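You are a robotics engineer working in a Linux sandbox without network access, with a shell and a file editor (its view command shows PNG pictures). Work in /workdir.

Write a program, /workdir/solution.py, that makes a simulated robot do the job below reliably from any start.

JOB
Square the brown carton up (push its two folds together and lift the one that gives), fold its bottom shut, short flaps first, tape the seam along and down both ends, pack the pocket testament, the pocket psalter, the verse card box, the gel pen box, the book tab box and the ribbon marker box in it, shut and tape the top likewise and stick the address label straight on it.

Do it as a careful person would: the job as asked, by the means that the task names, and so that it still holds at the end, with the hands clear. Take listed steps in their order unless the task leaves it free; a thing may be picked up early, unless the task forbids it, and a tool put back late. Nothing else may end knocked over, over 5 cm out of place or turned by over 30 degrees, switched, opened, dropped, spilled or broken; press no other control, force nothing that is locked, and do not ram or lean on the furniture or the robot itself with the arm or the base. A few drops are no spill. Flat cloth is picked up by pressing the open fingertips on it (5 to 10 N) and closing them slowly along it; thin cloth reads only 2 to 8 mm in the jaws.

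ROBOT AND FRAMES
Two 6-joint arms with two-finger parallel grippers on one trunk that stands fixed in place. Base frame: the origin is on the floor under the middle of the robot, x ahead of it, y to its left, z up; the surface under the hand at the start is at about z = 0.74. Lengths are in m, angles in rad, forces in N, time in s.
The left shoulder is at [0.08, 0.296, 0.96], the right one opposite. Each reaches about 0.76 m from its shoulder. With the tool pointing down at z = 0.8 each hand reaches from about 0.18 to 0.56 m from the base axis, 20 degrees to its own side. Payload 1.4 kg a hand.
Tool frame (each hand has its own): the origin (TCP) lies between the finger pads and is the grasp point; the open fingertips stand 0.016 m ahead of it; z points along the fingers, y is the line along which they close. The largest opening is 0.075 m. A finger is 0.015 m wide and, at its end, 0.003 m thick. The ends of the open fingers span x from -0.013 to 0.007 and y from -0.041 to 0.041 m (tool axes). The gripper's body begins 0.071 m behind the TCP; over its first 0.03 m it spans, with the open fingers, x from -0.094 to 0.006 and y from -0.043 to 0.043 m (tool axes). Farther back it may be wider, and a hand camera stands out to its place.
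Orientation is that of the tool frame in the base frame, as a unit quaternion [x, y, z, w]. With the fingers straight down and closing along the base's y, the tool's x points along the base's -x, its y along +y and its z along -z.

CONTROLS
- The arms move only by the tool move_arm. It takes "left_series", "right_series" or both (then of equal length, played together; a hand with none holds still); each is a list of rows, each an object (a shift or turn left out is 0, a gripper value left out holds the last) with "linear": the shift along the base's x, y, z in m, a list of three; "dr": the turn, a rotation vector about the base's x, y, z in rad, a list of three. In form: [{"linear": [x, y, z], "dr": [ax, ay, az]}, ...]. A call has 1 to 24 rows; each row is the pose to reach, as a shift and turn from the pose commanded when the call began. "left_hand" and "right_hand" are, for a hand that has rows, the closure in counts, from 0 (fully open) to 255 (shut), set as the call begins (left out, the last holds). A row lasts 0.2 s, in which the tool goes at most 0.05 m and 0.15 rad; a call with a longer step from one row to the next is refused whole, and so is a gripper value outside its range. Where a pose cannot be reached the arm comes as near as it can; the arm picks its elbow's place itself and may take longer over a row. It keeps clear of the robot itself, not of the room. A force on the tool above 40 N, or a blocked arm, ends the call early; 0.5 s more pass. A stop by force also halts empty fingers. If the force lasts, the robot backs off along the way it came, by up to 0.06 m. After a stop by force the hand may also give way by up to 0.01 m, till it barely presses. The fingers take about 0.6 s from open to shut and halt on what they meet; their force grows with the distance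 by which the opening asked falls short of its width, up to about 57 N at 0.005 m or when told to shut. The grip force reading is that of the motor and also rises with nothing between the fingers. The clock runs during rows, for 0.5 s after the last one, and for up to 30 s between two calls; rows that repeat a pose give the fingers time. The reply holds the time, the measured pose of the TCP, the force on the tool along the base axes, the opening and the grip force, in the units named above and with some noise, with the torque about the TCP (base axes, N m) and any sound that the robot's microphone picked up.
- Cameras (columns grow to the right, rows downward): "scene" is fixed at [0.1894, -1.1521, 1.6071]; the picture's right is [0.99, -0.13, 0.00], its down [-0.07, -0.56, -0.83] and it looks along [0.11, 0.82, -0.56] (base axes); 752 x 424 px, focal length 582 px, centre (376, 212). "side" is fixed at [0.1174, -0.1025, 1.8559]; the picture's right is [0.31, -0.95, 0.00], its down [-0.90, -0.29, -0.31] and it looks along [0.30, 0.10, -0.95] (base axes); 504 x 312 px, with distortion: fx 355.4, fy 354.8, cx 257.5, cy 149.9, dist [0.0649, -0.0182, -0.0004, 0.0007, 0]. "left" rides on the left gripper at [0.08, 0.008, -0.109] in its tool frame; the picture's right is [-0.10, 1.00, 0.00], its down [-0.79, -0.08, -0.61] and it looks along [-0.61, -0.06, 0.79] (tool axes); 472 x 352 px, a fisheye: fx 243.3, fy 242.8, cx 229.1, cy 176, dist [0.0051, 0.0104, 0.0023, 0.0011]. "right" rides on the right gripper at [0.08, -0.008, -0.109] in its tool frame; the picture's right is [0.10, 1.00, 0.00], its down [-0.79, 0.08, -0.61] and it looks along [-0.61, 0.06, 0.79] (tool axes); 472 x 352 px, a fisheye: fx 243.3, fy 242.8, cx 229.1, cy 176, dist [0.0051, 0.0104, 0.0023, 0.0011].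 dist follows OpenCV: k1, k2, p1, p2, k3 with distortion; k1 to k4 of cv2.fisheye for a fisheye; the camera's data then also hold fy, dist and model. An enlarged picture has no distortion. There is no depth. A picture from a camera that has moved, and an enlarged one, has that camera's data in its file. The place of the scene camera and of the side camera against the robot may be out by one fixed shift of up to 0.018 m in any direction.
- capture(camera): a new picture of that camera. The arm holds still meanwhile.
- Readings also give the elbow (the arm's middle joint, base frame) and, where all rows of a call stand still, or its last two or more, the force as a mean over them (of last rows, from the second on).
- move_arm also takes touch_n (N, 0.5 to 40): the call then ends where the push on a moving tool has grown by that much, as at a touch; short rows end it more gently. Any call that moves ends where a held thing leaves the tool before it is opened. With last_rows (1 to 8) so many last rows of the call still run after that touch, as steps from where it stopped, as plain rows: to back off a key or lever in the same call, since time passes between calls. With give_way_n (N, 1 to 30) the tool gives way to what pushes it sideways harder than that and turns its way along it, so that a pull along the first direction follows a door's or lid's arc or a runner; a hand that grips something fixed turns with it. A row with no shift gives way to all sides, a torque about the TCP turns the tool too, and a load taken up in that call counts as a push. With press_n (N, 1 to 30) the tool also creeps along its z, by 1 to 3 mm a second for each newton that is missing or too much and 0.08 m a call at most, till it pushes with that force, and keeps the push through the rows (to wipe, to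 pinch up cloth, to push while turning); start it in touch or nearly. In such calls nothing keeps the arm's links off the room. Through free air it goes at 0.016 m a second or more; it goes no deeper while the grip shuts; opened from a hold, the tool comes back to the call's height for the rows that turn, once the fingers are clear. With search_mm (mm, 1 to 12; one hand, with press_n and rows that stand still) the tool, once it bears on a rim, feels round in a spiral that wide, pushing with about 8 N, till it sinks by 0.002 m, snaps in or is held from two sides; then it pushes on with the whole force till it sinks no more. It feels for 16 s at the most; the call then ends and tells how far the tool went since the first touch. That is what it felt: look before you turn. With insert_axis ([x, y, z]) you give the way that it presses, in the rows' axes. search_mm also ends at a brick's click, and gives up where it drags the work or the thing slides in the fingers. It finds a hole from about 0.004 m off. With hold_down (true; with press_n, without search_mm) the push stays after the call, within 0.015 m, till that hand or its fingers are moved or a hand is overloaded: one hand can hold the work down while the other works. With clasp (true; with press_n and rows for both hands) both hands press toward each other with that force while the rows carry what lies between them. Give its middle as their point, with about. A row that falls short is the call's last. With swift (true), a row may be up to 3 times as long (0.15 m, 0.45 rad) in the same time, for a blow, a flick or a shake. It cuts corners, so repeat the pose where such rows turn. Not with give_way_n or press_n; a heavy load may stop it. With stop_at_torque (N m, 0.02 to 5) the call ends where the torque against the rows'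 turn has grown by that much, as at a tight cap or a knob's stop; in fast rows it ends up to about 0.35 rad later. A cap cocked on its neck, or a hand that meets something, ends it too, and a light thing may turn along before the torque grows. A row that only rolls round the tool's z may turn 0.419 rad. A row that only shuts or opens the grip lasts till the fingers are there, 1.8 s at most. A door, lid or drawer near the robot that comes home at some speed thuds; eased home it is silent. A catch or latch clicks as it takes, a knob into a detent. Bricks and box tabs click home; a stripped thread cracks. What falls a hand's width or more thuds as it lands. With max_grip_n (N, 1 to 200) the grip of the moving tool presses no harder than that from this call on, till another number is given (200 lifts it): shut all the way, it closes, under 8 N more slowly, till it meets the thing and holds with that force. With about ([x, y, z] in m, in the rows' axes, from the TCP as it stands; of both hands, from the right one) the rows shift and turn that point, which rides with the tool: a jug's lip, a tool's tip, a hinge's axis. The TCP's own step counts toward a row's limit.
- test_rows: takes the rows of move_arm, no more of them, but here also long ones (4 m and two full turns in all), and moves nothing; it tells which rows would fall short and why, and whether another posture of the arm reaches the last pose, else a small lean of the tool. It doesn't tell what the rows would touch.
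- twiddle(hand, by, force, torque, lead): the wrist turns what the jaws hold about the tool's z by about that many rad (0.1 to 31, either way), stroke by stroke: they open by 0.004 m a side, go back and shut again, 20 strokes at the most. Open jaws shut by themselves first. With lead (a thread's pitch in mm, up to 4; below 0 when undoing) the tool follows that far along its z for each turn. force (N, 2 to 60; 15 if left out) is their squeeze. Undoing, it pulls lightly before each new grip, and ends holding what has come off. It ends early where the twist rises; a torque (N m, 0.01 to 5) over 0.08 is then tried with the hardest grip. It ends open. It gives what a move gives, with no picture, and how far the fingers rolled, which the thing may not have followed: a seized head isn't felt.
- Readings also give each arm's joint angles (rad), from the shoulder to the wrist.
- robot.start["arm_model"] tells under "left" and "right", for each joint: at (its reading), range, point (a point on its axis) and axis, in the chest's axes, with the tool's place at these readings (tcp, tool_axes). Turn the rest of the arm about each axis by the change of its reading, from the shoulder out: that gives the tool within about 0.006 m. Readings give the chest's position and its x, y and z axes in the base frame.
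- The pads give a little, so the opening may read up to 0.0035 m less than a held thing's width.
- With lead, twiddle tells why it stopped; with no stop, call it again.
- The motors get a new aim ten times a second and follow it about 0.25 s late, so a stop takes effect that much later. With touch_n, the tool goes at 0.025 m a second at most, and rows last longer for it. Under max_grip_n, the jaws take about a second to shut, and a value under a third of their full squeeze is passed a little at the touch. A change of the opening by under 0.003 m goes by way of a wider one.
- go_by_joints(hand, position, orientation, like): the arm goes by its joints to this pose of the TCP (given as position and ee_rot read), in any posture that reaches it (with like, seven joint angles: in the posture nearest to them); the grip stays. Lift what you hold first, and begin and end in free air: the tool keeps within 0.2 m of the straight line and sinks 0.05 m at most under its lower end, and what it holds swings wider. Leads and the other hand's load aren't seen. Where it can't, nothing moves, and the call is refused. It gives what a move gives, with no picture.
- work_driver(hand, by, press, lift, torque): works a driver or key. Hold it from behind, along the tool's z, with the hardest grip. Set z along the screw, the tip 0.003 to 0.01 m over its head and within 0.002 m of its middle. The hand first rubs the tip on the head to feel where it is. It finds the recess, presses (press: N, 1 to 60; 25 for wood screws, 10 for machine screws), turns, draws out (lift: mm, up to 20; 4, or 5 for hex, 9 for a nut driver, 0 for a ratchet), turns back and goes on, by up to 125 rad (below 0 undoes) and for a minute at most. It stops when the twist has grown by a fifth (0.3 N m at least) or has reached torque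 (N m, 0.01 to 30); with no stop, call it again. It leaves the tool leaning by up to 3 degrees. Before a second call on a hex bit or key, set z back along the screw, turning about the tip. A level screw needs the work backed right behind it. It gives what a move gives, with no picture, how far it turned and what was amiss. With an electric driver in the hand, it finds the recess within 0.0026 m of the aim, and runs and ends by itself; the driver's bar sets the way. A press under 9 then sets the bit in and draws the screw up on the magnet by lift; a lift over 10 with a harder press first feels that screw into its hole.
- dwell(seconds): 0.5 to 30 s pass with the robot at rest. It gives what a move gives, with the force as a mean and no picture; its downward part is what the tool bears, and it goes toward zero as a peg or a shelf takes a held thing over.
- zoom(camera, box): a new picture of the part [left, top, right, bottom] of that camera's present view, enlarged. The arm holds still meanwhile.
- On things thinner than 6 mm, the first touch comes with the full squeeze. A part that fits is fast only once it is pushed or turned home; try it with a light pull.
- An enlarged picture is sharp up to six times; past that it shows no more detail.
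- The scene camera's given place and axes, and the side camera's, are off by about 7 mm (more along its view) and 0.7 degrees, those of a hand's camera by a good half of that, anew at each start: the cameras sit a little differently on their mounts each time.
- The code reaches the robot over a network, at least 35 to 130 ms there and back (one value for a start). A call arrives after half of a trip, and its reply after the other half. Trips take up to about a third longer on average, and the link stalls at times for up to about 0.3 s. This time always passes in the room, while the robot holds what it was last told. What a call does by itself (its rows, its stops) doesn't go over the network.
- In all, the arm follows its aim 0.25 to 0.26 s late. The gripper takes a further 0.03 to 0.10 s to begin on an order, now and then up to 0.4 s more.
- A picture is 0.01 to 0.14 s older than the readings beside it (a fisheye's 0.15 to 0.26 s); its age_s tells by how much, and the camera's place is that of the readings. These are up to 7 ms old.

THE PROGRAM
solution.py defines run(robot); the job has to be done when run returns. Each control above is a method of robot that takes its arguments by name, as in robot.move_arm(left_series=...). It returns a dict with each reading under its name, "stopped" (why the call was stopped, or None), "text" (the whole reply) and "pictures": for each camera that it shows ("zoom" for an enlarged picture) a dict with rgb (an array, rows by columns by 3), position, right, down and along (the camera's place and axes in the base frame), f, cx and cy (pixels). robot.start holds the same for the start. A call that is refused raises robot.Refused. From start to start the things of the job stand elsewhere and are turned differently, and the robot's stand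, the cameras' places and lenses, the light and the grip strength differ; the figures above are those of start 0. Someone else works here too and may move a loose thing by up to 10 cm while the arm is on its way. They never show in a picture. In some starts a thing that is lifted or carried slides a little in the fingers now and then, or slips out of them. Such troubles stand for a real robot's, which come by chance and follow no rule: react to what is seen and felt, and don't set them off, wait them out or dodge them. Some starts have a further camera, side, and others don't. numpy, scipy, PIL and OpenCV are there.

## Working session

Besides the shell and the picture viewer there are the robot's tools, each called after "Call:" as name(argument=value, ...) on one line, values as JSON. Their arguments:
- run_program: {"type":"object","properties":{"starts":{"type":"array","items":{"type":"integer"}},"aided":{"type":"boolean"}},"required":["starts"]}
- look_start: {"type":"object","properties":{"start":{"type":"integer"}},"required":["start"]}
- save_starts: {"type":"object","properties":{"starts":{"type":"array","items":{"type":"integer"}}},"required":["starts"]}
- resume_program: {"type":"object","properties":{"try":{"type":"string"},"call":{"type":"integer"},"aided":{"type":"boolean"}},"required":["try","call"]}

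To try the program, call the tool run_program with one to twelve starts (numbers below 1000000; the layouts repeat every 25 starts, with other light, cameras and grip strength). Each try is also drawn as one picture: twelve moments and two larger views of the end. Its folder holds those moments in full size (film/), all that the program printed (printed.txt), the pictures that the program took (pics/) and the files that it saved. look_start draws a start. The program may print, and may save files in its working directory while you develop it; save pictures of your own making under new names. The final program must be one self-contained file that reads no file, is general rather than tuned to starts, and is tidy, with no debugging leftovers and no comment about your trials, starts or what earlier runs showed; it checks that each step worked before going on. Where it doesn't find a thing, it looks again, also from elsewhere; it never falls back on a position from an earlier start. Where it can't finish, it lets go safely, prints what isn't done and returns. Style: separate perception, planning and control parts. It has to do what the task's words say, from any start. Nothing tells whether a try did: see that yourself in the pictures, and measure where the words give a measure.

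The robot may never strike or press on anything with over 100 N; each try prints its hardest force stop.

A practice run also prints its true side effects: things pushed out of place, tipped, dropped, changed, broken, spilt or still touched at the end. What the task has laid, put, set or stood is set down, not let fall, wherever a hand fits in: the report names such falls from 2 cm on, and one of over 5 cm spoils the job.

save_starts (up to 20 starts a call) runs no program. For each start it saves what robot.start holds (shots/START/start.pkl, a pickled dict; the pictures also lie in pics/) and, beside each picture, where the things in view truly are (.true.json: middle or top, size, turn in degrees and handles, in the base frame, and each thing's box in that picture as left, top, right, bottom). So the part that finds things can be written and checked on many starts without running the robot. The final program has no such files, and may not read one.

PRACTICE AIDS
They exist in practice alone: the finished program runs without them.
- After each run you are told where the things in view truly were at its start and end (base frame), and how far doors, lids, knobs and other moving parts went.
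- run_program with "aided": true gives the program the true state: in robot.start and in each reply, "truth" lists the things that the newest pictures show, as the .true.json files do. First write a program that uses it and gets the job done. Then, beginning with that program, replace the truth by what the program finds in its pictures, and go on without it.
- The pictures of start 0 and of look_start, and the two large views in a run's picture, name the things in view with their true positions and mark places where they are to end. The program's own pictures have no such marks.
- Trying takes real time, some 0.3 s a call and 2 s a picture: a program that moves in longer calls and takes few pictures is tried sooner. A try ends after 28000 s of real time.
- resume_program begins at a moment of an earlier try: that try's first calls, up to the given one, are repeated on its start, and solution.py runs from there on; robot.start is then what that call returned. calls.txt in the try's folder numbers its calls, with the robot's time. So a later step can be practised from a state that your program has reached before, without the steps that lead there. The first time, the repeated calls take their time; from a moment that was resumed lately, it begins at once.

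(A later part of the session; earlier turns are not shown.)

```bash
cd /workdir; cat src/50_planning.py src/52_plan_carton.py
```

```text
# ======================================================================================
# Planning: clearances, routes and the tuning of manoeuvres
# ======================================================================================

@dataclass
class Move:
    """Paths of one or both hands, played together."""

    paths: dict
    step: float = 0.04                                  # the longest shift in one row
    rest: int = 0                                       # rows of standing still at the end
    opening: dict = field(default_factory=dict)         # set as the move begins
    touch: tuple = ()                                   # what fingertips and load may touch
    ignore: tuple = ()                                  # what moves along, or is gone by then


def gaps(centres, radii, solids):
    """The clearance between balls (... x n x 3) and the nearest solid."""
    nearest = np.full(centres.shape[:-1], 1.0)
    for solid in solids:
        local = np.abs((centres - origin(solid.pose)) @ solid.pose[:3, :3])
        if solid.form == "drum":
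            local = vec(np.hypot(local[..., 0], local[..., 1]), 0, local[..., 2])
        beyond = local - solid.half
        nearest = np.minimum(nearest, norm(np.maximum(beyond, 0)) + np.minimum(beyond.max(-1), 0))
    return nearest - radii


def ball_gaps(a, a_radii, b, b_radii):
    squares = (a * a).sum(-1)[..., None] + (b * b).sum(-1)[..., None, :]
    distances = np.sqrt(np.maximum(squares - 2 * a @ np.swapaxes(b, -1, -2), 0))
    return (distances - a_radii[:, None] - b_radii).min((-1, -2))


def filling_balls(solids):
    centres, radii = [np.zeros((0, 3))], []
    for solid in solids:
        radius = max(solid.half.min(), 0.01)
        spans = np.maximum(solid.half - radius, 0) * (0.8 if solid.form == "drum" else 1.0)
        axes = [np.linspace(-span, span, 1 + int(np.ceil(span / radius / 1.5))) for span in spans]
        grid = np.stack(np.meshgrid(*axes), -1).reshape(-1, 3)
        centres.append(place(solid.pose, grid))
        radii += [radius] * len(grid)
    return np.concatenate(centres), np.array(radii)


class Planner:
    """Rates moves by their room: 1 or more is comfortable, under 0 collides or is out of reach."""

    JOINT_ROOM, FREE_ROOM, WORK_ROOM, ARM_ROOM, SELF_ROOM = 0.1, 0.02, 0.008, 0.05, 0.02

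    def __init__(self, world):
        self.world = world
        self.obstacles = world.obstacles()
        self.loads = {hand: filling_balls(world.load.get(hand, ())) for hand in HANDS}
        self.tools = {hand: world.tool(hand) for hand in HANDS}
        self.random = np.random.default_rng(0)

    def rooms(self, move, tools, opening):
        """The room of each pose (columns) in each respect (rows)."""
        near = [s for name, group in self.obstacles.items() for s in group
                if name in move.touch and name not in move.ignore]
        far = [s for name, group in self.obstacles.items() for s in group
               if name not in move.touch + move.ignore]
        rows, true, nominal = [], [], []
        for hand, arm in self.world.arms.items():
            poses = path(move.paths.get(hand, tools[hand]))
            q, joint_room = arm.posture(poses)
            load, load_radii = self.loads[hand]
            balls = np.concatenate([arm.balls(q, opening[hand]), place(poses, load)], 1)
            radii = np.r_[BALL_RADIUS, load_radii]
            true += [balls, radii]
            nominal += [arm.balls(q, opening[hand], true=False), BALL_RADIUS]
            if hand in move.paths:
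                held = np.arange(len(BALL_RADIUS), len(radii))
                whole, body, limb, tool = ((balls[:, part], radii[part]) for part in (
                    np.r_[MOVING_BALLS, held], BODY_BALLS, LIMB_BALLS, np.r_[TOOL_BALLS, held]))
                rows += [joint_room / self.JOINT_ROOM,
                         gaps(*whole, far).min(-1) / self.FREE_ROOM,
                         gaps(*body, near).min(-1) / self.WORK_ROOM,
                         ball_gaps(*limb, *tool) / self.SELF_ROOM]
        return np.array(rows + [np.minimum(ball_gaps(*true), ball_gaps(*nominal)) / self.ARM_ROOM])

    def rate(self, moves):
        """The least room of a manoeuvre, and a cost that sums up what is lacking."""
        tools, opening = dict(self.tools), dict(self.world.opening)
        least = []
        for move in moves.values():
            opening.update(move.opening)
            least += list(self.rooms(move, tools, opening).min(1))
            tools.update({hand: path(poses)[-1] for hand, poses in move.paths.items()})
        return min(least), (np.maximum(1 - np.array(least), 0) ** 2).sum()

    def descend(self, rate, starts, spread, low, high, rounds):
        """Random descent on the cost until the room is comfortable; gives room and argument."""
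        room, cost, best = min(((*rate(x), x) for x in starts), key=lambda result: result[1])
        for _ in range(rounds):
            if room >= 0.95:
                break
            chosen = self.random.random(len(best)) < max(0.4, 1.5 / len(best))
            size = 10 ** self.random.uniform(-1.3, 0)
            x = np.clip(best + size * chosen * self.random.normal(0, spread, len(best)), low, high)
            result = rate(x)
            if result[1] < cost:
                (room, cost), best = result, x
        return room, best

    def tune(self, build, rounds=250, **ranges):
        """The manoeuvre build(**values) with most room; ranges are (preferred, low, high)."""
        preferred, low, high = np.array(list(ranges.values()), float).T

        def rate(x):
            room, cost = self.rate(build(**dict(zip(ranges, x))))
            return room, cost + 0.3 * (((x - preferred) / (high - low)) ** 2).sum()

        room, best = self.descend(rate, [preferred], (high - low) / 2, low, high, rounds)
        values = dict(zip(ranges, best))
        return Plan(room, values, build(**values))

    def route(self, hand, goal, opening):
        """A path through free air from where the hand is to the goal."""
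        arm = self.world.arms[hand]
        first, last = arm.posture(path(self.tools[hand], goal))[0]
        opening = {**self.world.opening, hand: max(opening, self.world.opening[hand])}
        ends = self.rooms(Move({hand: path(self.tools[hand], goal)}), self.tools, opening)

        def through(vias):
            corners = np.vstack([first, vias.reshape(2, 6), last])
            marks = np.r_[0, np.cumsum(np.abs(np.diff(corners, axis=0) * LEVERS).max(1) + 1e-6)]
            along = np.linspace(0, marks[-1], 2 + int(marks[-1] / 0.02))
            q = np.stack([np.interp(along, marks, joint) for joint in corners.T], 1)
            return arm.tool(q, sag=0.0), along

        def rate(vias):
            poses, along = through(vias)
            # Close to the ends no more room is asked for than the ends themselves have.
            asked = np.minimum(ends[:, :1] + 6 * along, ends[:, 1:] + 6 * (along[-1] - along))
            room = self.rooms(Move({hand: poses}), self.tools, opening) + 1 - np.minimum(asked, 1)
            return room.min(), (np.maximum(1 - room, 0) ** 2).sum() + along[-1]

        straight = np.linspace(first, last, 4)[1:3]
        starts = [(straight + lift * RAISE).ravel() for lift in (0, 0.2, 0.4, 0.7)]
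        low, high = np.tile(JOINT_LOW + 0.1, 2), np.tile(JOINT_HIGH - 0.1, 2)
        room, vias = self.descend(rate, np.clip(starts, low, high), 0.6, low, high, 500)
        if room < 0.4:
            raise Setback(f"the {hand} hand has no free way")
        return through(vias)[0][1:]


Plan = namedtuple("Plan", "room values moves")
LEVERS = np.array([0.45, 0.45, 0.35, 0.25, 0.2, 0.15])      # how far a joint's turn moves the hand
RAISE = np.array([0, -1.0, 0, 0, 0, 0])                     # the joint motion that lifts the hand

GAZE = at(0.08, 0, -0.109) @ Ry(-17)        # the middle of what a hand's camera sees past the fingers


def plan_look(world, hand, target, distance, tilt, swing=0.0, roll=0.0):
    """Aim a hand's camera at a point, tilted from the vertical and swung out of the arm's plane."""
    outward = target - origin(world.arms[hand].foot)
    bearing = np.degrees(np.arctan2(outward[1], outward[0]))

    def build(distance, tilt, swing, roll):
        gaze = shift(target) @ Rz(bearing + swing) @ Ry(-tilt) @ DOWN @ at(z=-distance) @ Rz(roll)
        return {"hover": Move({hand: gaze @ inverse(GAZE)})}

    return Planner(world).tune(build, distance=(distance, distance - 0.06, distance + 0.1),
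                               tilt=(tilt, tilt - 35, tilt + 35), swing=(swing, swing - 35, swing + 35),
                               roll=(roll, roll - 30, roll + 30))
# ======================================================================================
# Planning: squaring, tumbling and shutting the carton
# ======================================================================================

WORK_PLACE = (0.40, -0.05, 3.0)     # x, y and yaw at which both hands reach the carton best
LEFT_FOLD = 0.114
CLASP = 11.0
OVERFOLD = 153                      # a flap bent this far springs back to level


def wall_corner(angle):
    """Where the right fold is (y, z) when the short walls stand at that angle."""
    return -0.108 - 0.15 * cos(angle), 0.003 + 0.15 * sin(angle)


def brace(ground, pitch, y=LEFT_FOLD, z=0.0):
    """The left hand's shut fingers, set on the table against the left fold."""
    return ground @ at(0, y, z + 0.005 * sin(pitch)) @ Rx(-35) @ Ry(-pitch) @ DOWN @ at(y=0.002) @ FROM_TIP


def prop(ground, y, z, roll, pitch, depth=0.0):
    """The right hand's shut fingers, their flank against the right fold."""
    return ground @ at(0, y, z) @ Rx(roll) @ Ry(-pitch) @ DOWN @ at(0, -0.003 - 0.18 * depth, depth) @ FROM_TIP


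def plan_crack(world):
    """Push the folds together, ever harder, while lifting the right one; then work the creases."""
    ground, (left, right) = world.carton.ground, world.arms.values()
    work = dict(touch=("table",), ignore=("carton",))

    def build(left_pitch, right_pitch):
        def squeeze(lift, force):
            push = rotate(ground, unit(vec(0, 0.37, -lift - 0.005))) * force
            return {"left": left.pressing(brace(ground, left_pitch), -push),
                    "right": right.pressing(prop(ground, -0.256, 0.004 + lift, -5, right_pitch), push)}

        angle = np.r_[15:76:5, 70:29:-10]
        force = np.r_[np.interp(angle[:13], [15, 30, 50], [18, 12, 5]), [1] * 5]
        y, z = wall_corner(angle)
        push = rotate(ground, unit(vec(0, LEFT_FOLD - y, 0.003 - z))) * force[:, None]
        share = (angle - 15) / 75
        arc = prop(ground, y - 0.001, z, -5 - 10 * share, right_pitch + (12 - right_pitch / 2) * share,
                   0.004 - 0.002 * share)
        return {"hover": Move({"left": brace(ground, left_pitch, 0.125, 0.05),
                               "right": prop(ground, -0.275, 0.06, 0, right_pitch)},
                              opening=dict.fromkeys(HANDS, 0.0)),
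                "lower": Move({"left": brace(ground, left_pitch, z=0.012),
                               "right": prop(ground, -0.272, 0.004, 0, right_pitch)}, 0.02, **work),
                "brace": Move({"left": brace(ground, left_pitch, z=-0.001)}, 0.004, 1, **work),
                "meet": Move({"right": prop(ground, -0.253, 0.004, 0, right_pitch)}, 0.005, 1, **work),
                "load": Move(squeeze(0, 6), 0.008, **work),
                "lift": Move(squeeze(0.025, 14), 0.008, **work),
                "crack": Move(squeeze(0.025, 24), 0.006, 1, **work),
                "crease": Move({"left": left.pressing(brace(ground, left_pitch, z=0 * z), -push * (1, 1, 0)),
                                "right": right.pressing(arc, push)}, 0.016, **work),
                "free": Move({"right": shift(rotate(ground, vec(0, -0.015, [0, 0.05]))) @ arc[-1]}, **work)}

    return Planner(world).tune(build, left_pitch=(0, 0, 25), right_pitch=(0, 0, 25))


def plan_raise(world):
    """Straddle the lifted fold and carry it past upright, so that it springs back square."""
    start, (left, right) = world.carton.ground, world.arms.values()
    first = world.carton.wall
    work = dict(touch=("table",), ignore=("carton",))

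    def build(slide, left_pitch, right_pitch):
        end = on_table(start[0, 3], start[1, 3] - slide)

        def fork(ground, angle, roll, lift=0.0, back=0.0):
            y, z = wall_corner(angle)
            return (ground @ at(0, y + 0.043 - back, z + 0.002 + lift) @ Rx(roll) @ Ry(-right_pitch)
                    @ DOWN @ at(-0.004, -0.025) @ FROM_TIP)

        def over(angle, down, sideways=0.0):
            tool = fork(end, angle, np.interp(angle, [100, 135], [25, 10]))
            return {"right": right.pressing(tool, vec(0, sideways, -down))}

        up = np.linspace(first, 100, 24)
        ground = blend(start, end, np.interp(up, [55, 92], [0, 1]))
        lift = np.interp(up, [45, 55, 92, 100], [0, 0.008, 0.008, 0])
        push = rotate(ground, vec(y=np.interp(up, [30, 50, 90], [2, 6, 4])))
        carry = fork(ground, up, 25, 0.005 + lift, np.interp(up, [60, 90], [-0.008, 0]))
        on, back = np.arange(103, 137, 3), np.arange(135, 89, -5)
        return {"hover": Move({"right": fork(start, first, 25, 0.04, 0.01)}, opening={"right": 0.05}, **work),
                "lower": Move({"right": fork(start, first, 25, 0.005, 0.01)}, 0.02, **work),
                "raise": Move({"left": left.pressing(brace(ground, left_pitch, z=lift), -push),
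                               "right": right.pressing(carry, push)}, 0.01, 1, **work),
                "pin": Move(over(101, 13, 2.5), 0.005, 1, **work),
                "clear": Move({"left": at(0, [0.015, 0.05, 0.16], [0.015, 0.1, 0.14])
                               @ brace(end, left_pitch)}, **work),
                "over": Move(over(on, np.interp(on, [100, 135], [13, 10]),
                                  np.interp(on, [100, 120], [2.5, 0])), 0.012, 22, **work),
                "back": Move(over(back, np.interp(back, [90, 135], [1, 5])), 0.015, **work),
                "free": Move({"right": at(0, [-0.02, -0.1], 0.045) @ over(90, 0)["right"]}, 0.015, **work)}

    wanted = float(np.clip(start[1, 3] - WORK_PLACE[1], 0.04, 0.07))
    return Planner(world).tune(build, slide=(wanted, 0.02, 0.09), left_pitch=(0, 0, 25),
                               right_pitch=(10, 5, 25))


def plan_tumble(world, zone):
    """Clasp the carton by its short walls and give it a quarter turn, top away from the robot.

    zone: the least and greatest x, then y, at which it may be set down.
    """
    carton = world.carton
    wall = HALF_LENGTH + BOARD / 2
    work = dict(ignore=("carton",))

    def build(x, y, yaw, height, left_dip, right_dip, left_cone, right_cone, cone_gain):
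        goal = replace(carton, ground=on_table(x, y, yaw), tumbles=carton.tumbles + 1)
        grasps = {"left": (left_dip, left_cone), "right": (right_dip, right_cone)}

        def hands(share, gap=0.0, force=0.0, lift=0.0):
            share = np.asarray(share, float)
            body = at(z=lift) @ blend(carton.middle, goal.middle, share) @ Ry(90 * share)
            paths = {}
            for hand, (dip, cone) in grasps.items():
                s = SIDE[hand]
                tool = (body @ at(0, s * (wall + np.asarray(gap)), height) @ Ry(dip - 90)
                        @ Rx(s * (cone + cone_gain * share - 90)) @ Rz(90 * s) @ DOWN
                        @ at(-0.006) @ FROM_TIP)
                paths[hand] = world.arms[hand].pressing(tool, rotate(body, vec(y=-s * force)))
            return paths

        share = np.linspace(0, 1, 7)
        corners = np.concatenate([corners_of(solid) for solid in carton.solids()])
        swept = place(blend(carton.middle, goal.middle, share) @ Ry(90 * share)
                      @ inverse(carton.middle), corners)
        lift = TABLE + 0.02 - swept[..., 2].min(1)
        return {"hover": Move(hands(0, 0.03, lift=0.02), opening=dict.fromkeys(HANDS, 0.057)),
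                "near": Move(hands(0, 0.012), 0.02, **work),
                "clasp": Move(hands(0, force=CLASP), 0.006, 2, **work),
                "turn": Move(hands(share, force=CLASP, lift=lift), 0.015, **work),
                "land": Move(hands(1, force=CLASP, lift=-0.001), 0.004, 1, **work),
                "free": Move(hands([1, 1], [0.015, 0.03], lift=[0.003, 0.03]), 0.012, **work)}

    x, y = np.clip(WORK_PLACE[:2], zone[::2], zone[1::2])
    standing = carton.tumbles % 2
    return Planner(world).tune(
        build, 400, x=(x, *zone[:2]), y=(y, *zone[2:]), yaw=(WORK_PLACE[2], -3, 8),
        height=(0.005, -0.01, 0.012) if standing else (0.03, 0.01, 0.042),
        left_dip=(38, 10, 65), right_dip=(28, 10, 65), left_cone=(35, 25, 50),
        right_cone=(35, 25, 50), cone_gain=(5, -5, 20))


def on_short_flap(world, hand, pitch, angle, force=0.0):
    """A fingertip on the outside of the short flap on the hand's side."""
    s, angle, middle = SIDE[hand], np.asarray(angle, float), world.carton.middle
    along, out = vec(0, -s * sin(angle), cos(angle)), vec(0, s * cos(angle), sin(angle))
    spot = vec(-0.015, s * HALF_LENGTH, SHORT_HINGE) + 0.05 * along + 0.003 * out
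    lean = np.interp(angle, [0, 110, OVERFOLD], [42, 24, 8])
    tool = middle @ shift(spot) @ Rx(-s * lean) @ Ry(-pitch) @ DOWN @ FROM_TIP
    force = np.clip(angle / 30, 0, 1) * force
    return world.arms[hand].pressing(tool, -rotate(middle, out) * force[..., None])


def on_long_flap(world, hand, pitch, lean, y, angle, force=0.0):
    """A fingertip on the outside of a long flap: the left on the near one, the right on the far."""
    s, angle, middle = SIDE[hand], np.asarray(angle, float), world.carton.middle
    along, out = vec(s * sin(angle), 0, cos(angle)), vec(-s * cos(angle), 0, sin(angle))
    spot = (vec(-s * HALF_WIDTH, y, LONG_HINGE) + 0.055 * along
            + (0.002 + 0.006 * cos(angle))[..., None] * out)
    tool = middle @ shift(spot) @ Rx(-s * lean) @ Ry(-pitch) @ DOWN @ FROM_TIP
    push = -(out + 0.6 * along * cos(angle)[..., None]) * (np.clip(angle / 25, 0, 1) * force)[..., None]
    return world.arms[hand].pressing(tool, rotate(middle, push))


def plan_flaps(world):
    """Fold the short flaps in, then the long ones, which are left leaning on each other.

    A short flap stays level only if it is bent far into the carton. Over the goods there is no
    room for that, so there the right one is held down until the near flap covers it.
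    """
    work = dict(ignore=("carton",))
    opening, sweep = [75, 60, 45, 25, 20], np.arange(0, 91, 15)

    def build(pitch, near_pitch, far_pitch, far_lean):
        empty = world.carton.tumbles == 1
        left, right = (partial(on_short_flap, world, hand, pitch) for hand in HANDS)
        near = partial(on_long_flap, world, "left", near_pitch, 50, 0.014)
        far = partial(on_long_flap, world, "right", far_pitch, far_lean, -0.014)
        fold, bend, back = np.linspace(-5, 108, 10), np.linspace(117, OVERFOLD, 5), [130, 110, 90, 90]
        rise = at([0.005, 0.02, 0.05, 0.08], [-0.025, -0.05, -0.06, -0.05], [0.045, 0.085, 0.105, 0.12])
        left_out = at(0, [0, 0, 0, 0.02], [0, 0, 0, 0.105]) @ left(back)
        if empty:
            folds = {"bend": Move({"left": left(bend, 3.5), "right": right(bend, 3.5)}, 0.012, 25, **work),
                     "out": Move({"left": left_out, "right": at(z=[0, 0, 0, 0.01]) @ right(back)}, 0.03, **work),
                     "rise": Move({"right": rise @ right(108)}, **work),
                     "across": Move({"left": at(z=[0.045, 0]) @ near(-14),
                                     "right": at(z=[0.045, 0]) @ far(-14)}, **work),
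                     "catch": Move({"left": near(sweep[:4], 8), "right": far(sweep[:4], 8)}, 0.008, 1, **work),
                     "shut": Move({"left": near(sweep[4:], 8), "right": far(sweep[4:], 8)}, 0.01, 25, **work)}
        else:
            folds = {"bend": Move({"left": left(bend, 3.5), "right": right([109] * 5, np.linspace(5, 14, 5))},
                                  0.012, 25, **work),
                     "out": Move({"left": left_out}, 0.03, **work),
                     "across": Move({"left": at(z=[0.045, 0]) @ near(-14)}, **work),
                     "lock": Move({"left": near(sweep[:4], 8)}, 0.008, 1, **work),
                     "near": Move({"left": near([46, 52, 70, 90], [8, 8, 8, 16]), "right": rise @ right(108)},
                                  0.02, **work),
                     "beyond": Move({"right": at(z=[0.045, 0]) @ far(-14)}, **work),
                     "catch": Move({"right": far(sweep[:4], 8)}, 0.008, 1, **work),
                     "shut": Move({"right": far(sweep[4:], 8)}, 0.01, 25, **work)}
        return {"hover": Move({"left": at(y=0.03) @ left(0), "right": at(y=-0.03) @ right(0)},
                              opening=dict.fromkeys(HANDS, 0.0)),
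                "short": Move({"left": left(fold, 3.5), "right": right(fold, 3.5)}, 0.01, **work),
                **folds,
                "free": Move({"left": at(z=[0, 0, 0, 0, 0.05]) @ near(opening),
                              "right": at(z=[0, 0, 0, 0, 0.05]) @ far(opening)}, 0.015, **work)}

    return Planner(world).tune(build, pitch=(12, 8, 16), near_pitch=(25, 10, 35),
                               far_pitch=(5, 0, 15), far_lean=(50, 35, 60))
```

```bash
cd /workdir; cat src/54_plan_tape.py src/56_plan_goods.py src/60_control.py
```

```text
# ======================================================================================
# Planning: the tape gun
# ======================================================================================

GRIP_ALONG = -0.245                 # where the handle is held
WORK_PITCH = 142                    # the grip's pitch at which both end walls are within reach
END_WALL = HALF_LENGTH + BOARD / 2


def gun_grip(pitch, along=0.0, across=0.0):
    """The tool in the gun's frame; at pitch 0 it points down on the lying gun."""
    return at(GRIP_ALONG + along, GUN_HANDLE_Y, across) @ Ry(-pitch) @ DOWN


def bearing_gun(world, gun, grip, force=(0, 0, 0), weight=GUN_WEIGHT):
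    """What to aim at so that the held gun gets to a pose and its roller exerts the force."""
    arm, (roller, balance) = world.arms["right"], place(inverse(grip), [(0, 0, 0), GUN_BALANCE])
    return arm.pressing(arm.pressing(gun @ grip, (0, 0, weight), balance), force, roller)


def reared(gun, angle, slide=0.0):
    """The lying gun with its handle raised by that angle, the roller's end still on the table."""
    foot = at(ROLLER, 0, -GUN_HALF_WIDTH)
    return gun @ at(slide) @ foot @ Ry(angle) @ inverse(foot)


def plan_take_gun(world):
    """Grip the handle lightly and rear the gun up, so that it swivels to the working grip."""
    gun, arm = world.gun, world.arms["right"]
    work = dict(touch=("table",), ignore=("gun",))

    def build(pitch, rear, slide):
        share = np.linspace(0, 1, 18)[1:]
        swivel = reared(gun, rear * share, slide * share) @ gun_grip(pitch + (WORK_PITCH - pitch) * share)
        return {"hover": Move({"right": at(z=0.07) @ gun @ gun_grip(pitch)}, opening={"right": 0.05}),
                "lower": Move({"right": gun @ gun_grip(pitch)}, 0.02, 1, touch=("table", "gun")),
                "swivel": Move({"right": arm.pressing(swivel, (0, 0, GUN_WEIGHT / 2))}, 0.015, 2, **work),
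                "lift": Move({"right": at(z=0.06) @ swivel[-1]}, 0.015, **work)}

    return Planner(world).tune(build, pitch=(20, 8, 35), rear=(62, 50, 76), slide=(0, -0.03, 0.08))


def plan_put_gun(world, home, held):
    """The reverse of taking it; held is the measured grip's pitch, along and across."""
    arm = world.arms["right"]
    work = dict(touch=("table",))

    def build(pitch, rear, slide):
        share = np.linspace(1, 0, 18)
        guns = reared(home, rear * share, slide * share)
        swivel = guns @ gun_grip(pitch + (held[0] - pitch) * share, *held[1:])
        return {"hover": Move({"right": bearing_gun(world, at(z=0.045) @ guns[0], gun_grip(*held))}),
                "land": Move({"right": swivel[0]}, 0.008, 2, **work),
                "swivel": Move({"right": arm.pressing(swivel, (0, 0, 1.5))}, 0.015, 2, **work),
                "free": Move({"right": at(z=0.08) @ swivel[-1]}, 0.03, opening={"right": 0.05}, **work)}

    return Planner(replace(world, load={})).tune(build, pitch=(20, 8, 35), rear=(62, 50, 76),
                                                 slide=(0, -0.03, 0.08))


def rolling(world, grip, stations, step=0.006, rest=0):
    """Lead the roller through stations (y, z, tilt, force y, force z) in the seam's plane."""
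    mouth = world.carton.mouth
    y, z, tilt, force_y, force_z = np.array(stations, float).T
    gun = mouth @ at(0, y, z) @ Ry(90) @ Rz(tilt)
    aim = bearing_gun(world, gun, grip, rotate(mouth, vec(0, force_y, force_z)))
    return Move({"right": aim}, step, rest, touch=("carton",))


def round_edge(side, angles, tilts, forces):
    """Stations on an end wall's upper edge; at angle 0 the roller is on top, at 90 on the wall."""
    return [(side * (END_WALL + ROLLER * sin(a)), ROLLER * cos(a), tilt,
             -side * force * sin(a), -force * cos(a))
            for a, tilt, force in zip(angles, tilts, forces)]


def strip_end(world, grip, stations, run_tilt, end_tilt):
    """From the seam over the right edge and down the wall, where the blade is tipped in."""
    wall = -END_WALL - ROLLER
    stations = (stations + [(0.01 - END_WALL, ROLLER, run_tilt, 0, -6)]
                + round_edge(-1, (0, 45, 90), np.linspace(run_tilt, end_tilt, 3), (4, 2.5, 2))
                + [(wall, -0.02, end_tilt, 3, 0), (wall, -0.055, end_tilt, 3, 0)])
    return {"lay": rolling(world, grip, stations, rest=1),
            "cut": rolling(world, grip, [(wall, -0.055, 32, 3.5, 0)], 0.012, rest=1),
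            "off": rolling(world, grip, [(wall - 0.03, -0.05, 35, 0, 0),
                                         (wall - 0.025, 0.03, 45, 0, 0)], 0.02)}


def plan_tack(world, grip):
    """Two fingertips shut the long flaps while a short strip is laid toward the right."""
    mouth, left = world.carton.mouth, world.arms["left"]

    def build(hold_y, hold_lean, start_y, run_tilt, end_tilt):
        def fingers(z, force):
            tool = mouth @ at(0, hold_y, z) @ Rx(-hold_lean) @ Rz(-90) @ DOWN @ FROM_TIP
            return left.pressing(tool, vec(z=-np.asarray(force)))

        return {"hover": Move({"left": fingers(0.085, 0)}, opening={"left": 0.066}),
                "hold": Move({"left": fingers([0.05, 0.025, 0], [0, 6, 12])}, 0.008, 1,
                             touch=("carton",)),
                "near": rolling(world, grip, [(start_y, 0.06, run_tilt, 0, 0)]),
                **strip_end(world, grip, [(start_y, ROLLER + 0.01, run_tilt, 0, 0),
                                          (start_y, ROLLER, run_tilt, 0, -6)], run_tilt, end_tilt)}

    shut = replace(world, carton=world.carton.with_upper_flaps(90, 90, 90, 90))
    return Planner(shut).tune(build, hold_y=(0.07, 0.04, 0.09), hold_lean=(35, 10, 55),
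                              start_y=(-0.03, -0.06, 0), run_tilt=(45, 25, 60),
                              end_tilt=(52, 48, 58))


def plan_strip(world, grip):
    """The left hand steadies the carton while one strip is laid from wall to wall."""
    mouth, left = world.carton.mouth, world.arms["left"]
    wall = END_WALL + ROLLER

    def build(hold_y, hold_yaw, hold_lean, start_tilt, run_tilt, end_tilt):
        spread = min(0.07, 0.024 / max(abs(sin(hold_yaw)), 0.1))

        def fingers(z, force):
            tool = mouth @ at(-0.058, hold_y, z) @ Rz(hold_yaw) @ Ry(-hold_lean) @ DOWN @ FROM_TIP
            return left.pressing(tool, vec(z=-np.asarray(force)))

        stations = ([(wall, -0.02, start_tilt, -2.5, 0)]
                    + round_edge(1, (90, 45, 0), [start_tilt] * 3, (1.5, 2, 4))
                    + [(END_WALL - 0.015, ROLLER, start_tilt + 5, 0, -6)])
        return {"hover": Move({"left": fingers(0.04, 0)}, opening={"left": spread}),
                "hold": Move({"left": fingers([0.01, 0], [0, 12])}, 0.008, 1, touch=("carton",)),
                "near": rolling(world, grip, [(0, 0.05, run_tilt, 0, 0),
                                              (wall + 0.02, 0.035, start_tilt + 10, 0, 0),
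                                              (wall + 0.02, -0.048, start_tilt, 0, 0)], 0.02),
                "set": rolling(world, grip, [(wall, -0.048, start_tilt, -2.5, 0)], rest=2),
                **strip_end(world, grip, stations, run_tilt, end_tilt)}

    return Planner(world).tune(build, hold_y=(0.065, -0.02, 0.075), hold_yaw=(-30, -60, 10),
                               hold_lean=(70, 35, 72), start_tilt=(15, 5, 25),
                               run_tilt=(45, 25, 60), end_tilt=(52, 48, 58))
# ======================================================================================
# Planning: the goods and the label
# ======================================================================================

# Two piles at the carton's right end, each listed from the bottom up, with its x in the carton.
PILES = ((-0.030, ("pocket testament", "verse card box", "pocket psalter")),
         (0.036, ("gel pen box", "ribbon marker box", "book tab box")))
FLOOR = 0.009                       # the carton's floor over the table
TIP_HEIGHT = 0.009                  # of the fingertips over the underside of what they hold


def item_grip(pitch, along):
    """The tool in the item's frame, leaning so that hand and camera fit into the carton."""
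    return at(along, 0, TIP_HEIGHT) @ Ry(-pitch) @ DOWN @ FROM_TIP


def plan_pick(world, name):
    length, width = ITEMS[name][:2]
    planner = Planner(world)

    def tuned(ground):
        def build(pitch, roll):
            tool = ground @ Rx(roll) @ item_grip(pitch, max(0.012, length / 2 - 0.035))
            return {"hover": Move({"left": at(z=0.055) @ tool},
                                  opening={"left": min(FULL_OPENING, width + 0.022)}),
                    "lower": Move({"left": tool}, 0.015, 1, touch=("table", *world.items),
                                  ignore=(name,))}

        return planner.tune(build, 60, pitch=(35, 31, 40), roll=(0, -8, 8))

    return max((tuned(world.items[name] @ Rz(yaw)) for yaw in (0, 180)), key=lambda p: p.room)


def plan_drag(world, name, goal):
    """Press the fingertips on an item and draw it over the table to a place (x, y)."""
    ground, height = world.items[name], ITEMS[name][2]
    arm = world.arms["left"]
    outward = origin(ground) - origin(arm.foot)
    bearing = np.degrees(np.arctan2(outward[1], outward[0]))
    way = vec(*goal, TABLE) - origin(ground)

    def build(pitch, yaw):
        def finger(share, z, force):
            tool = (shift(origin(ground) + share * way) @ at(z=height + z) @ Rz(bearing + yaw)
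                    @ Ry(-pitch) @ DOWN @ at(-0.006) @ FROM_TIP)
            return {"left": arm.pressing(tool, vec(z=-force) + 0.4 * force * share * unit(way))}

        return {"hover": Move(finger(0, 0.04, 0), opening={"left": 0.02}),
                "press": Move(finger(0, 0, 6), 0.008, 1, ignore=(name,)),
                "draw": Move(finger(1, 0, 6), 0.012, ignore=(name,)),
                "free": Move(finger(1, 0.05, 0), 0.015, ignore=(name,))}

    return Planner(world).tune(build, pitch=(30, 0, 62), yaw=(0, -40, 40))


def plan_stow(world, name, grip, pile_x, pile_height):
    """Lower the held item on its pile, the hand leaning away from the nearer long wall."""
    length, width = ITEMS[name][:2]
    floor = world.carton.ground @ at(z=FLOOR + pile_height)
    side = np.sign(pile_x)
    nearest_end = length / 2 - HALF_LENGTH + 0.008

    def build(y, lean, entry_x, entry_y, entry_lean):
        def tool(x, y, z, lean):
            return floor @ at(x, y, z + abs(sin(lean)) * width / 2) @ Ry(-lean) @ Rz(-90) @ grip

        rim = 2 * LONG_HINGE + FLAP - pile_height
        way = blend(tool(entry_x, y + entry_y, rim + 0.025, entry_lean),
                    tool(pile_x, y, 0.03, side * lean), np.linspace(0, 1, 9))
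        inside = dict(touch=("carton", "table"))
        return {"hover": Move({"left": way[0]}, **inside),
                "enter": Move({"left": way[1:]}, 0.02, **inside),
                "land": Move({"left": tool(pile_x, y, 0.002, side * lean)}, 0.007, 1, **inside),
                "free": Move({"left": way[::-1]}, 0.03, opening={"left": width + 0.007}, **inside)}

    return Planner(world).tune(build, y=(max(-0.052, nearest_end), nearest_end, -0.02),
                               lean=(10, 0, 18), entry_x=(pile_x / 3, -0.03, 0.03),
                               entry_y=(0.005, 0, 0.04), entry_lean=(5, -10, 25))


def plan_peel(world):
    """Pinch the label's free end, one finger over and one under it, and lift it off."""
    def build(pitch, yaw):
        def pinch(x, z):
            return {"right": world.feeder @ at(-0.03) @ Rz(yaw) @ at(x, 0, z) @ Ry(pitch - 90)
                    @ Rz(-90) @ DOWN @ FROM_TIP}

        return {"hover": Move(pinch(-0.04, 0.04), opening={"right": 0.031}),
                "enter": Move(pinch([-0.04, 0], 0), 0.01, 2, touch=("feeder",)),
                "peel": Move(pinch([0, 0.01, 0, 0], [0.02, 0.045, 0.08, 0.13]), 0.006,
                             touch=("feeder",))}

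    return Planner(world).tune(build, pitch=(30, 25, 48), yaw=(0, -35, 35))


LABEL_X = -0.039                    # the middle of the near long flap


def plan_label(world, pitch, yaw):
    """Lay the label along the near flap, far end first; the left hand presses it on."""
    mouth, left = world.carton.mouth, world.arms["left"]
    work = dict(touch=("carton",))

    def build(y, lean, forward):
        def lay(back, z):
            return {"right": mouth @ at(LABEL_X, y - 0.03) @ Rz(yaw) @ at(0, -np.asarray(back), z)
                    @ Rx(90 - pitch) @ DOWN @ FROM_TIP}

        def press(along, z, force):
            tool = (mouth @ at(LABEL_X, y + np.asarray(along), z) @ Rz(forward) @ Rx(-lean) @ Rz(-90)
                    @ DOWN @ FROM_TIP)
            return left.pressing(tool, vec(z=-np.asarray(force)))

        dabs = [press(along, [0.015, 0.004, 0.015], [0, 8, 0]) for along in (0.015, -0.01, -0.035)]
        return {"hover": Move({**lay(-0.015, 0.09), "left": press(0.13, 0.06, 0)},
                              opening={"left": 0.036}),
                "lay": Move(lay([-0.015, -0.005, 0], [0.045, 0.025, 0.005]), 0.007, 1, **work),
                "press": Move({"left": press(0.038, [0.03, 0.004], [0, 8])}, 0.01, 1, **work),
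                "open": Move(lay(0, 0.016), rest=3, opening={"right": 0.025}, **work),
                "out": Move(lay([0.045, 0.08, 0.15], [0.025, 0.035, 0.06]), 0.008, **work),
                "dab": Move({"left": path(press(0.038, 0.015, 0), *dabs)}, 0.008, **work),
                "free": Move({"left": press(0, 0.06, 0)}, **work)}

    return Planner(world).tune(build, y=(0, -0.03, 0.03), lean=(45, 30, 60), forward=(0, -10, 30))
# ======================================================================================
# Control
# ======================================================================================

class Control:
    """Plays moves on the robot and keeps the latest readings."""

    ROWS = 24

    def __init__(self, robot, world):
        self.robot, self.world = robot, world
        self.reply = robot.start
        self.heard = []
        for hand in HANDS:
            world.aim[hand] = self.reading(hand)

    def reading(self, hand):
        return tool_reading(self.reply, hand)

    def tool(self, hand):
        """Where the tool truly is, as far as the readings tell."""
        return self.world.arms[hand].true(self.reading(hand))

    def tip(self, hand):
        return origin(self.tool(hand) @ inverse(FROM_TIP))

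    def width(self, hand):
        return self.reply[f"{hand}_gripper_width"]

    def wait(self, seconds):
        self.reply = self.robot.dwell(seconds=seconds)

    def play(self, *moves, **options):
        """Play moves one after the other; a stop or a row that falls short is a setback."""
        self.heard = []
        for move in moves:
            arms, aim = self.world.arms, self.world.aim
            spin = min(0.13, 0.04 + 3 * move.step)
            true = subdivide({hand: path(self.world.tool(hand), poses)
                              for hand, poses in move.paths.items()}, move.step, spin)
            rows = subdivide({hand: path(aim[hand], arms[hand].reading(poses[1:]))
                              for hand, poses in true.items()}, 0.048, 0.145)
            rows = {hand: path(poses[1:], *[poses[-1]] * move.rest) for hand, poses in rows.items()}
            self.world.opening.update(move.opening)
            closures = {f"{hand}_hand": int(round(255 * (1 - opening / FULL_OPENING)))
                        for hand, opening in move.opening.items()}
            for first in range(0, max(map(len, rows.values())), self.ROWS):
                batch = {hand: poses[first:first + self.ROWS] for hand, poses in rows.items()}
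                self.send(batch, {**closures, **options})

    def send(self, rows, options):
        series = {}
        for hand, poses in rows.items():
            steps = zip(*difference(self.world.aim[hand], poses))
            series[f"{hand}_series"] = [{"linear": move.tolist(), "dr": spin.tolist()}
                                        for move, spin in steps]
        self.reply = self.robot.move_arm(**series, **options)
        lines = self.reply["text"].splitlines()
        for line in lines:
            if line.startswith("heard:"):
                self.heard += line[len("heard:"):].replace(",", " ").split()
        trouble = self.reply["stopped"] or next((l for l in lines if "out of reach" in l), None)
        for hand, poses in rows.items():
            self.world.aim[hand] = self.reading(hand) if trouble else poses[-1]
        if trouble:
            raise Setback(trouble)

    def grip(self, hand, force=200):
        """Shut the fingers with at most that force; gives the width of what they hold."""
        still = Move({hand: self.world.tool(hand)}, rest=5, opening={hand: 0.0})
        self.play(still, max_grip_n=force)
        self.world.opening[hand] = self.width(hand)
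        return self.width(hand)

    def release(self, hand, opening):
        self.play(Move({hand: self.world.tool(hand)}, rest=2, opening={hand: opening}),
                  max_grip_n=200)
        self.world.load.pop(hand, None)
```

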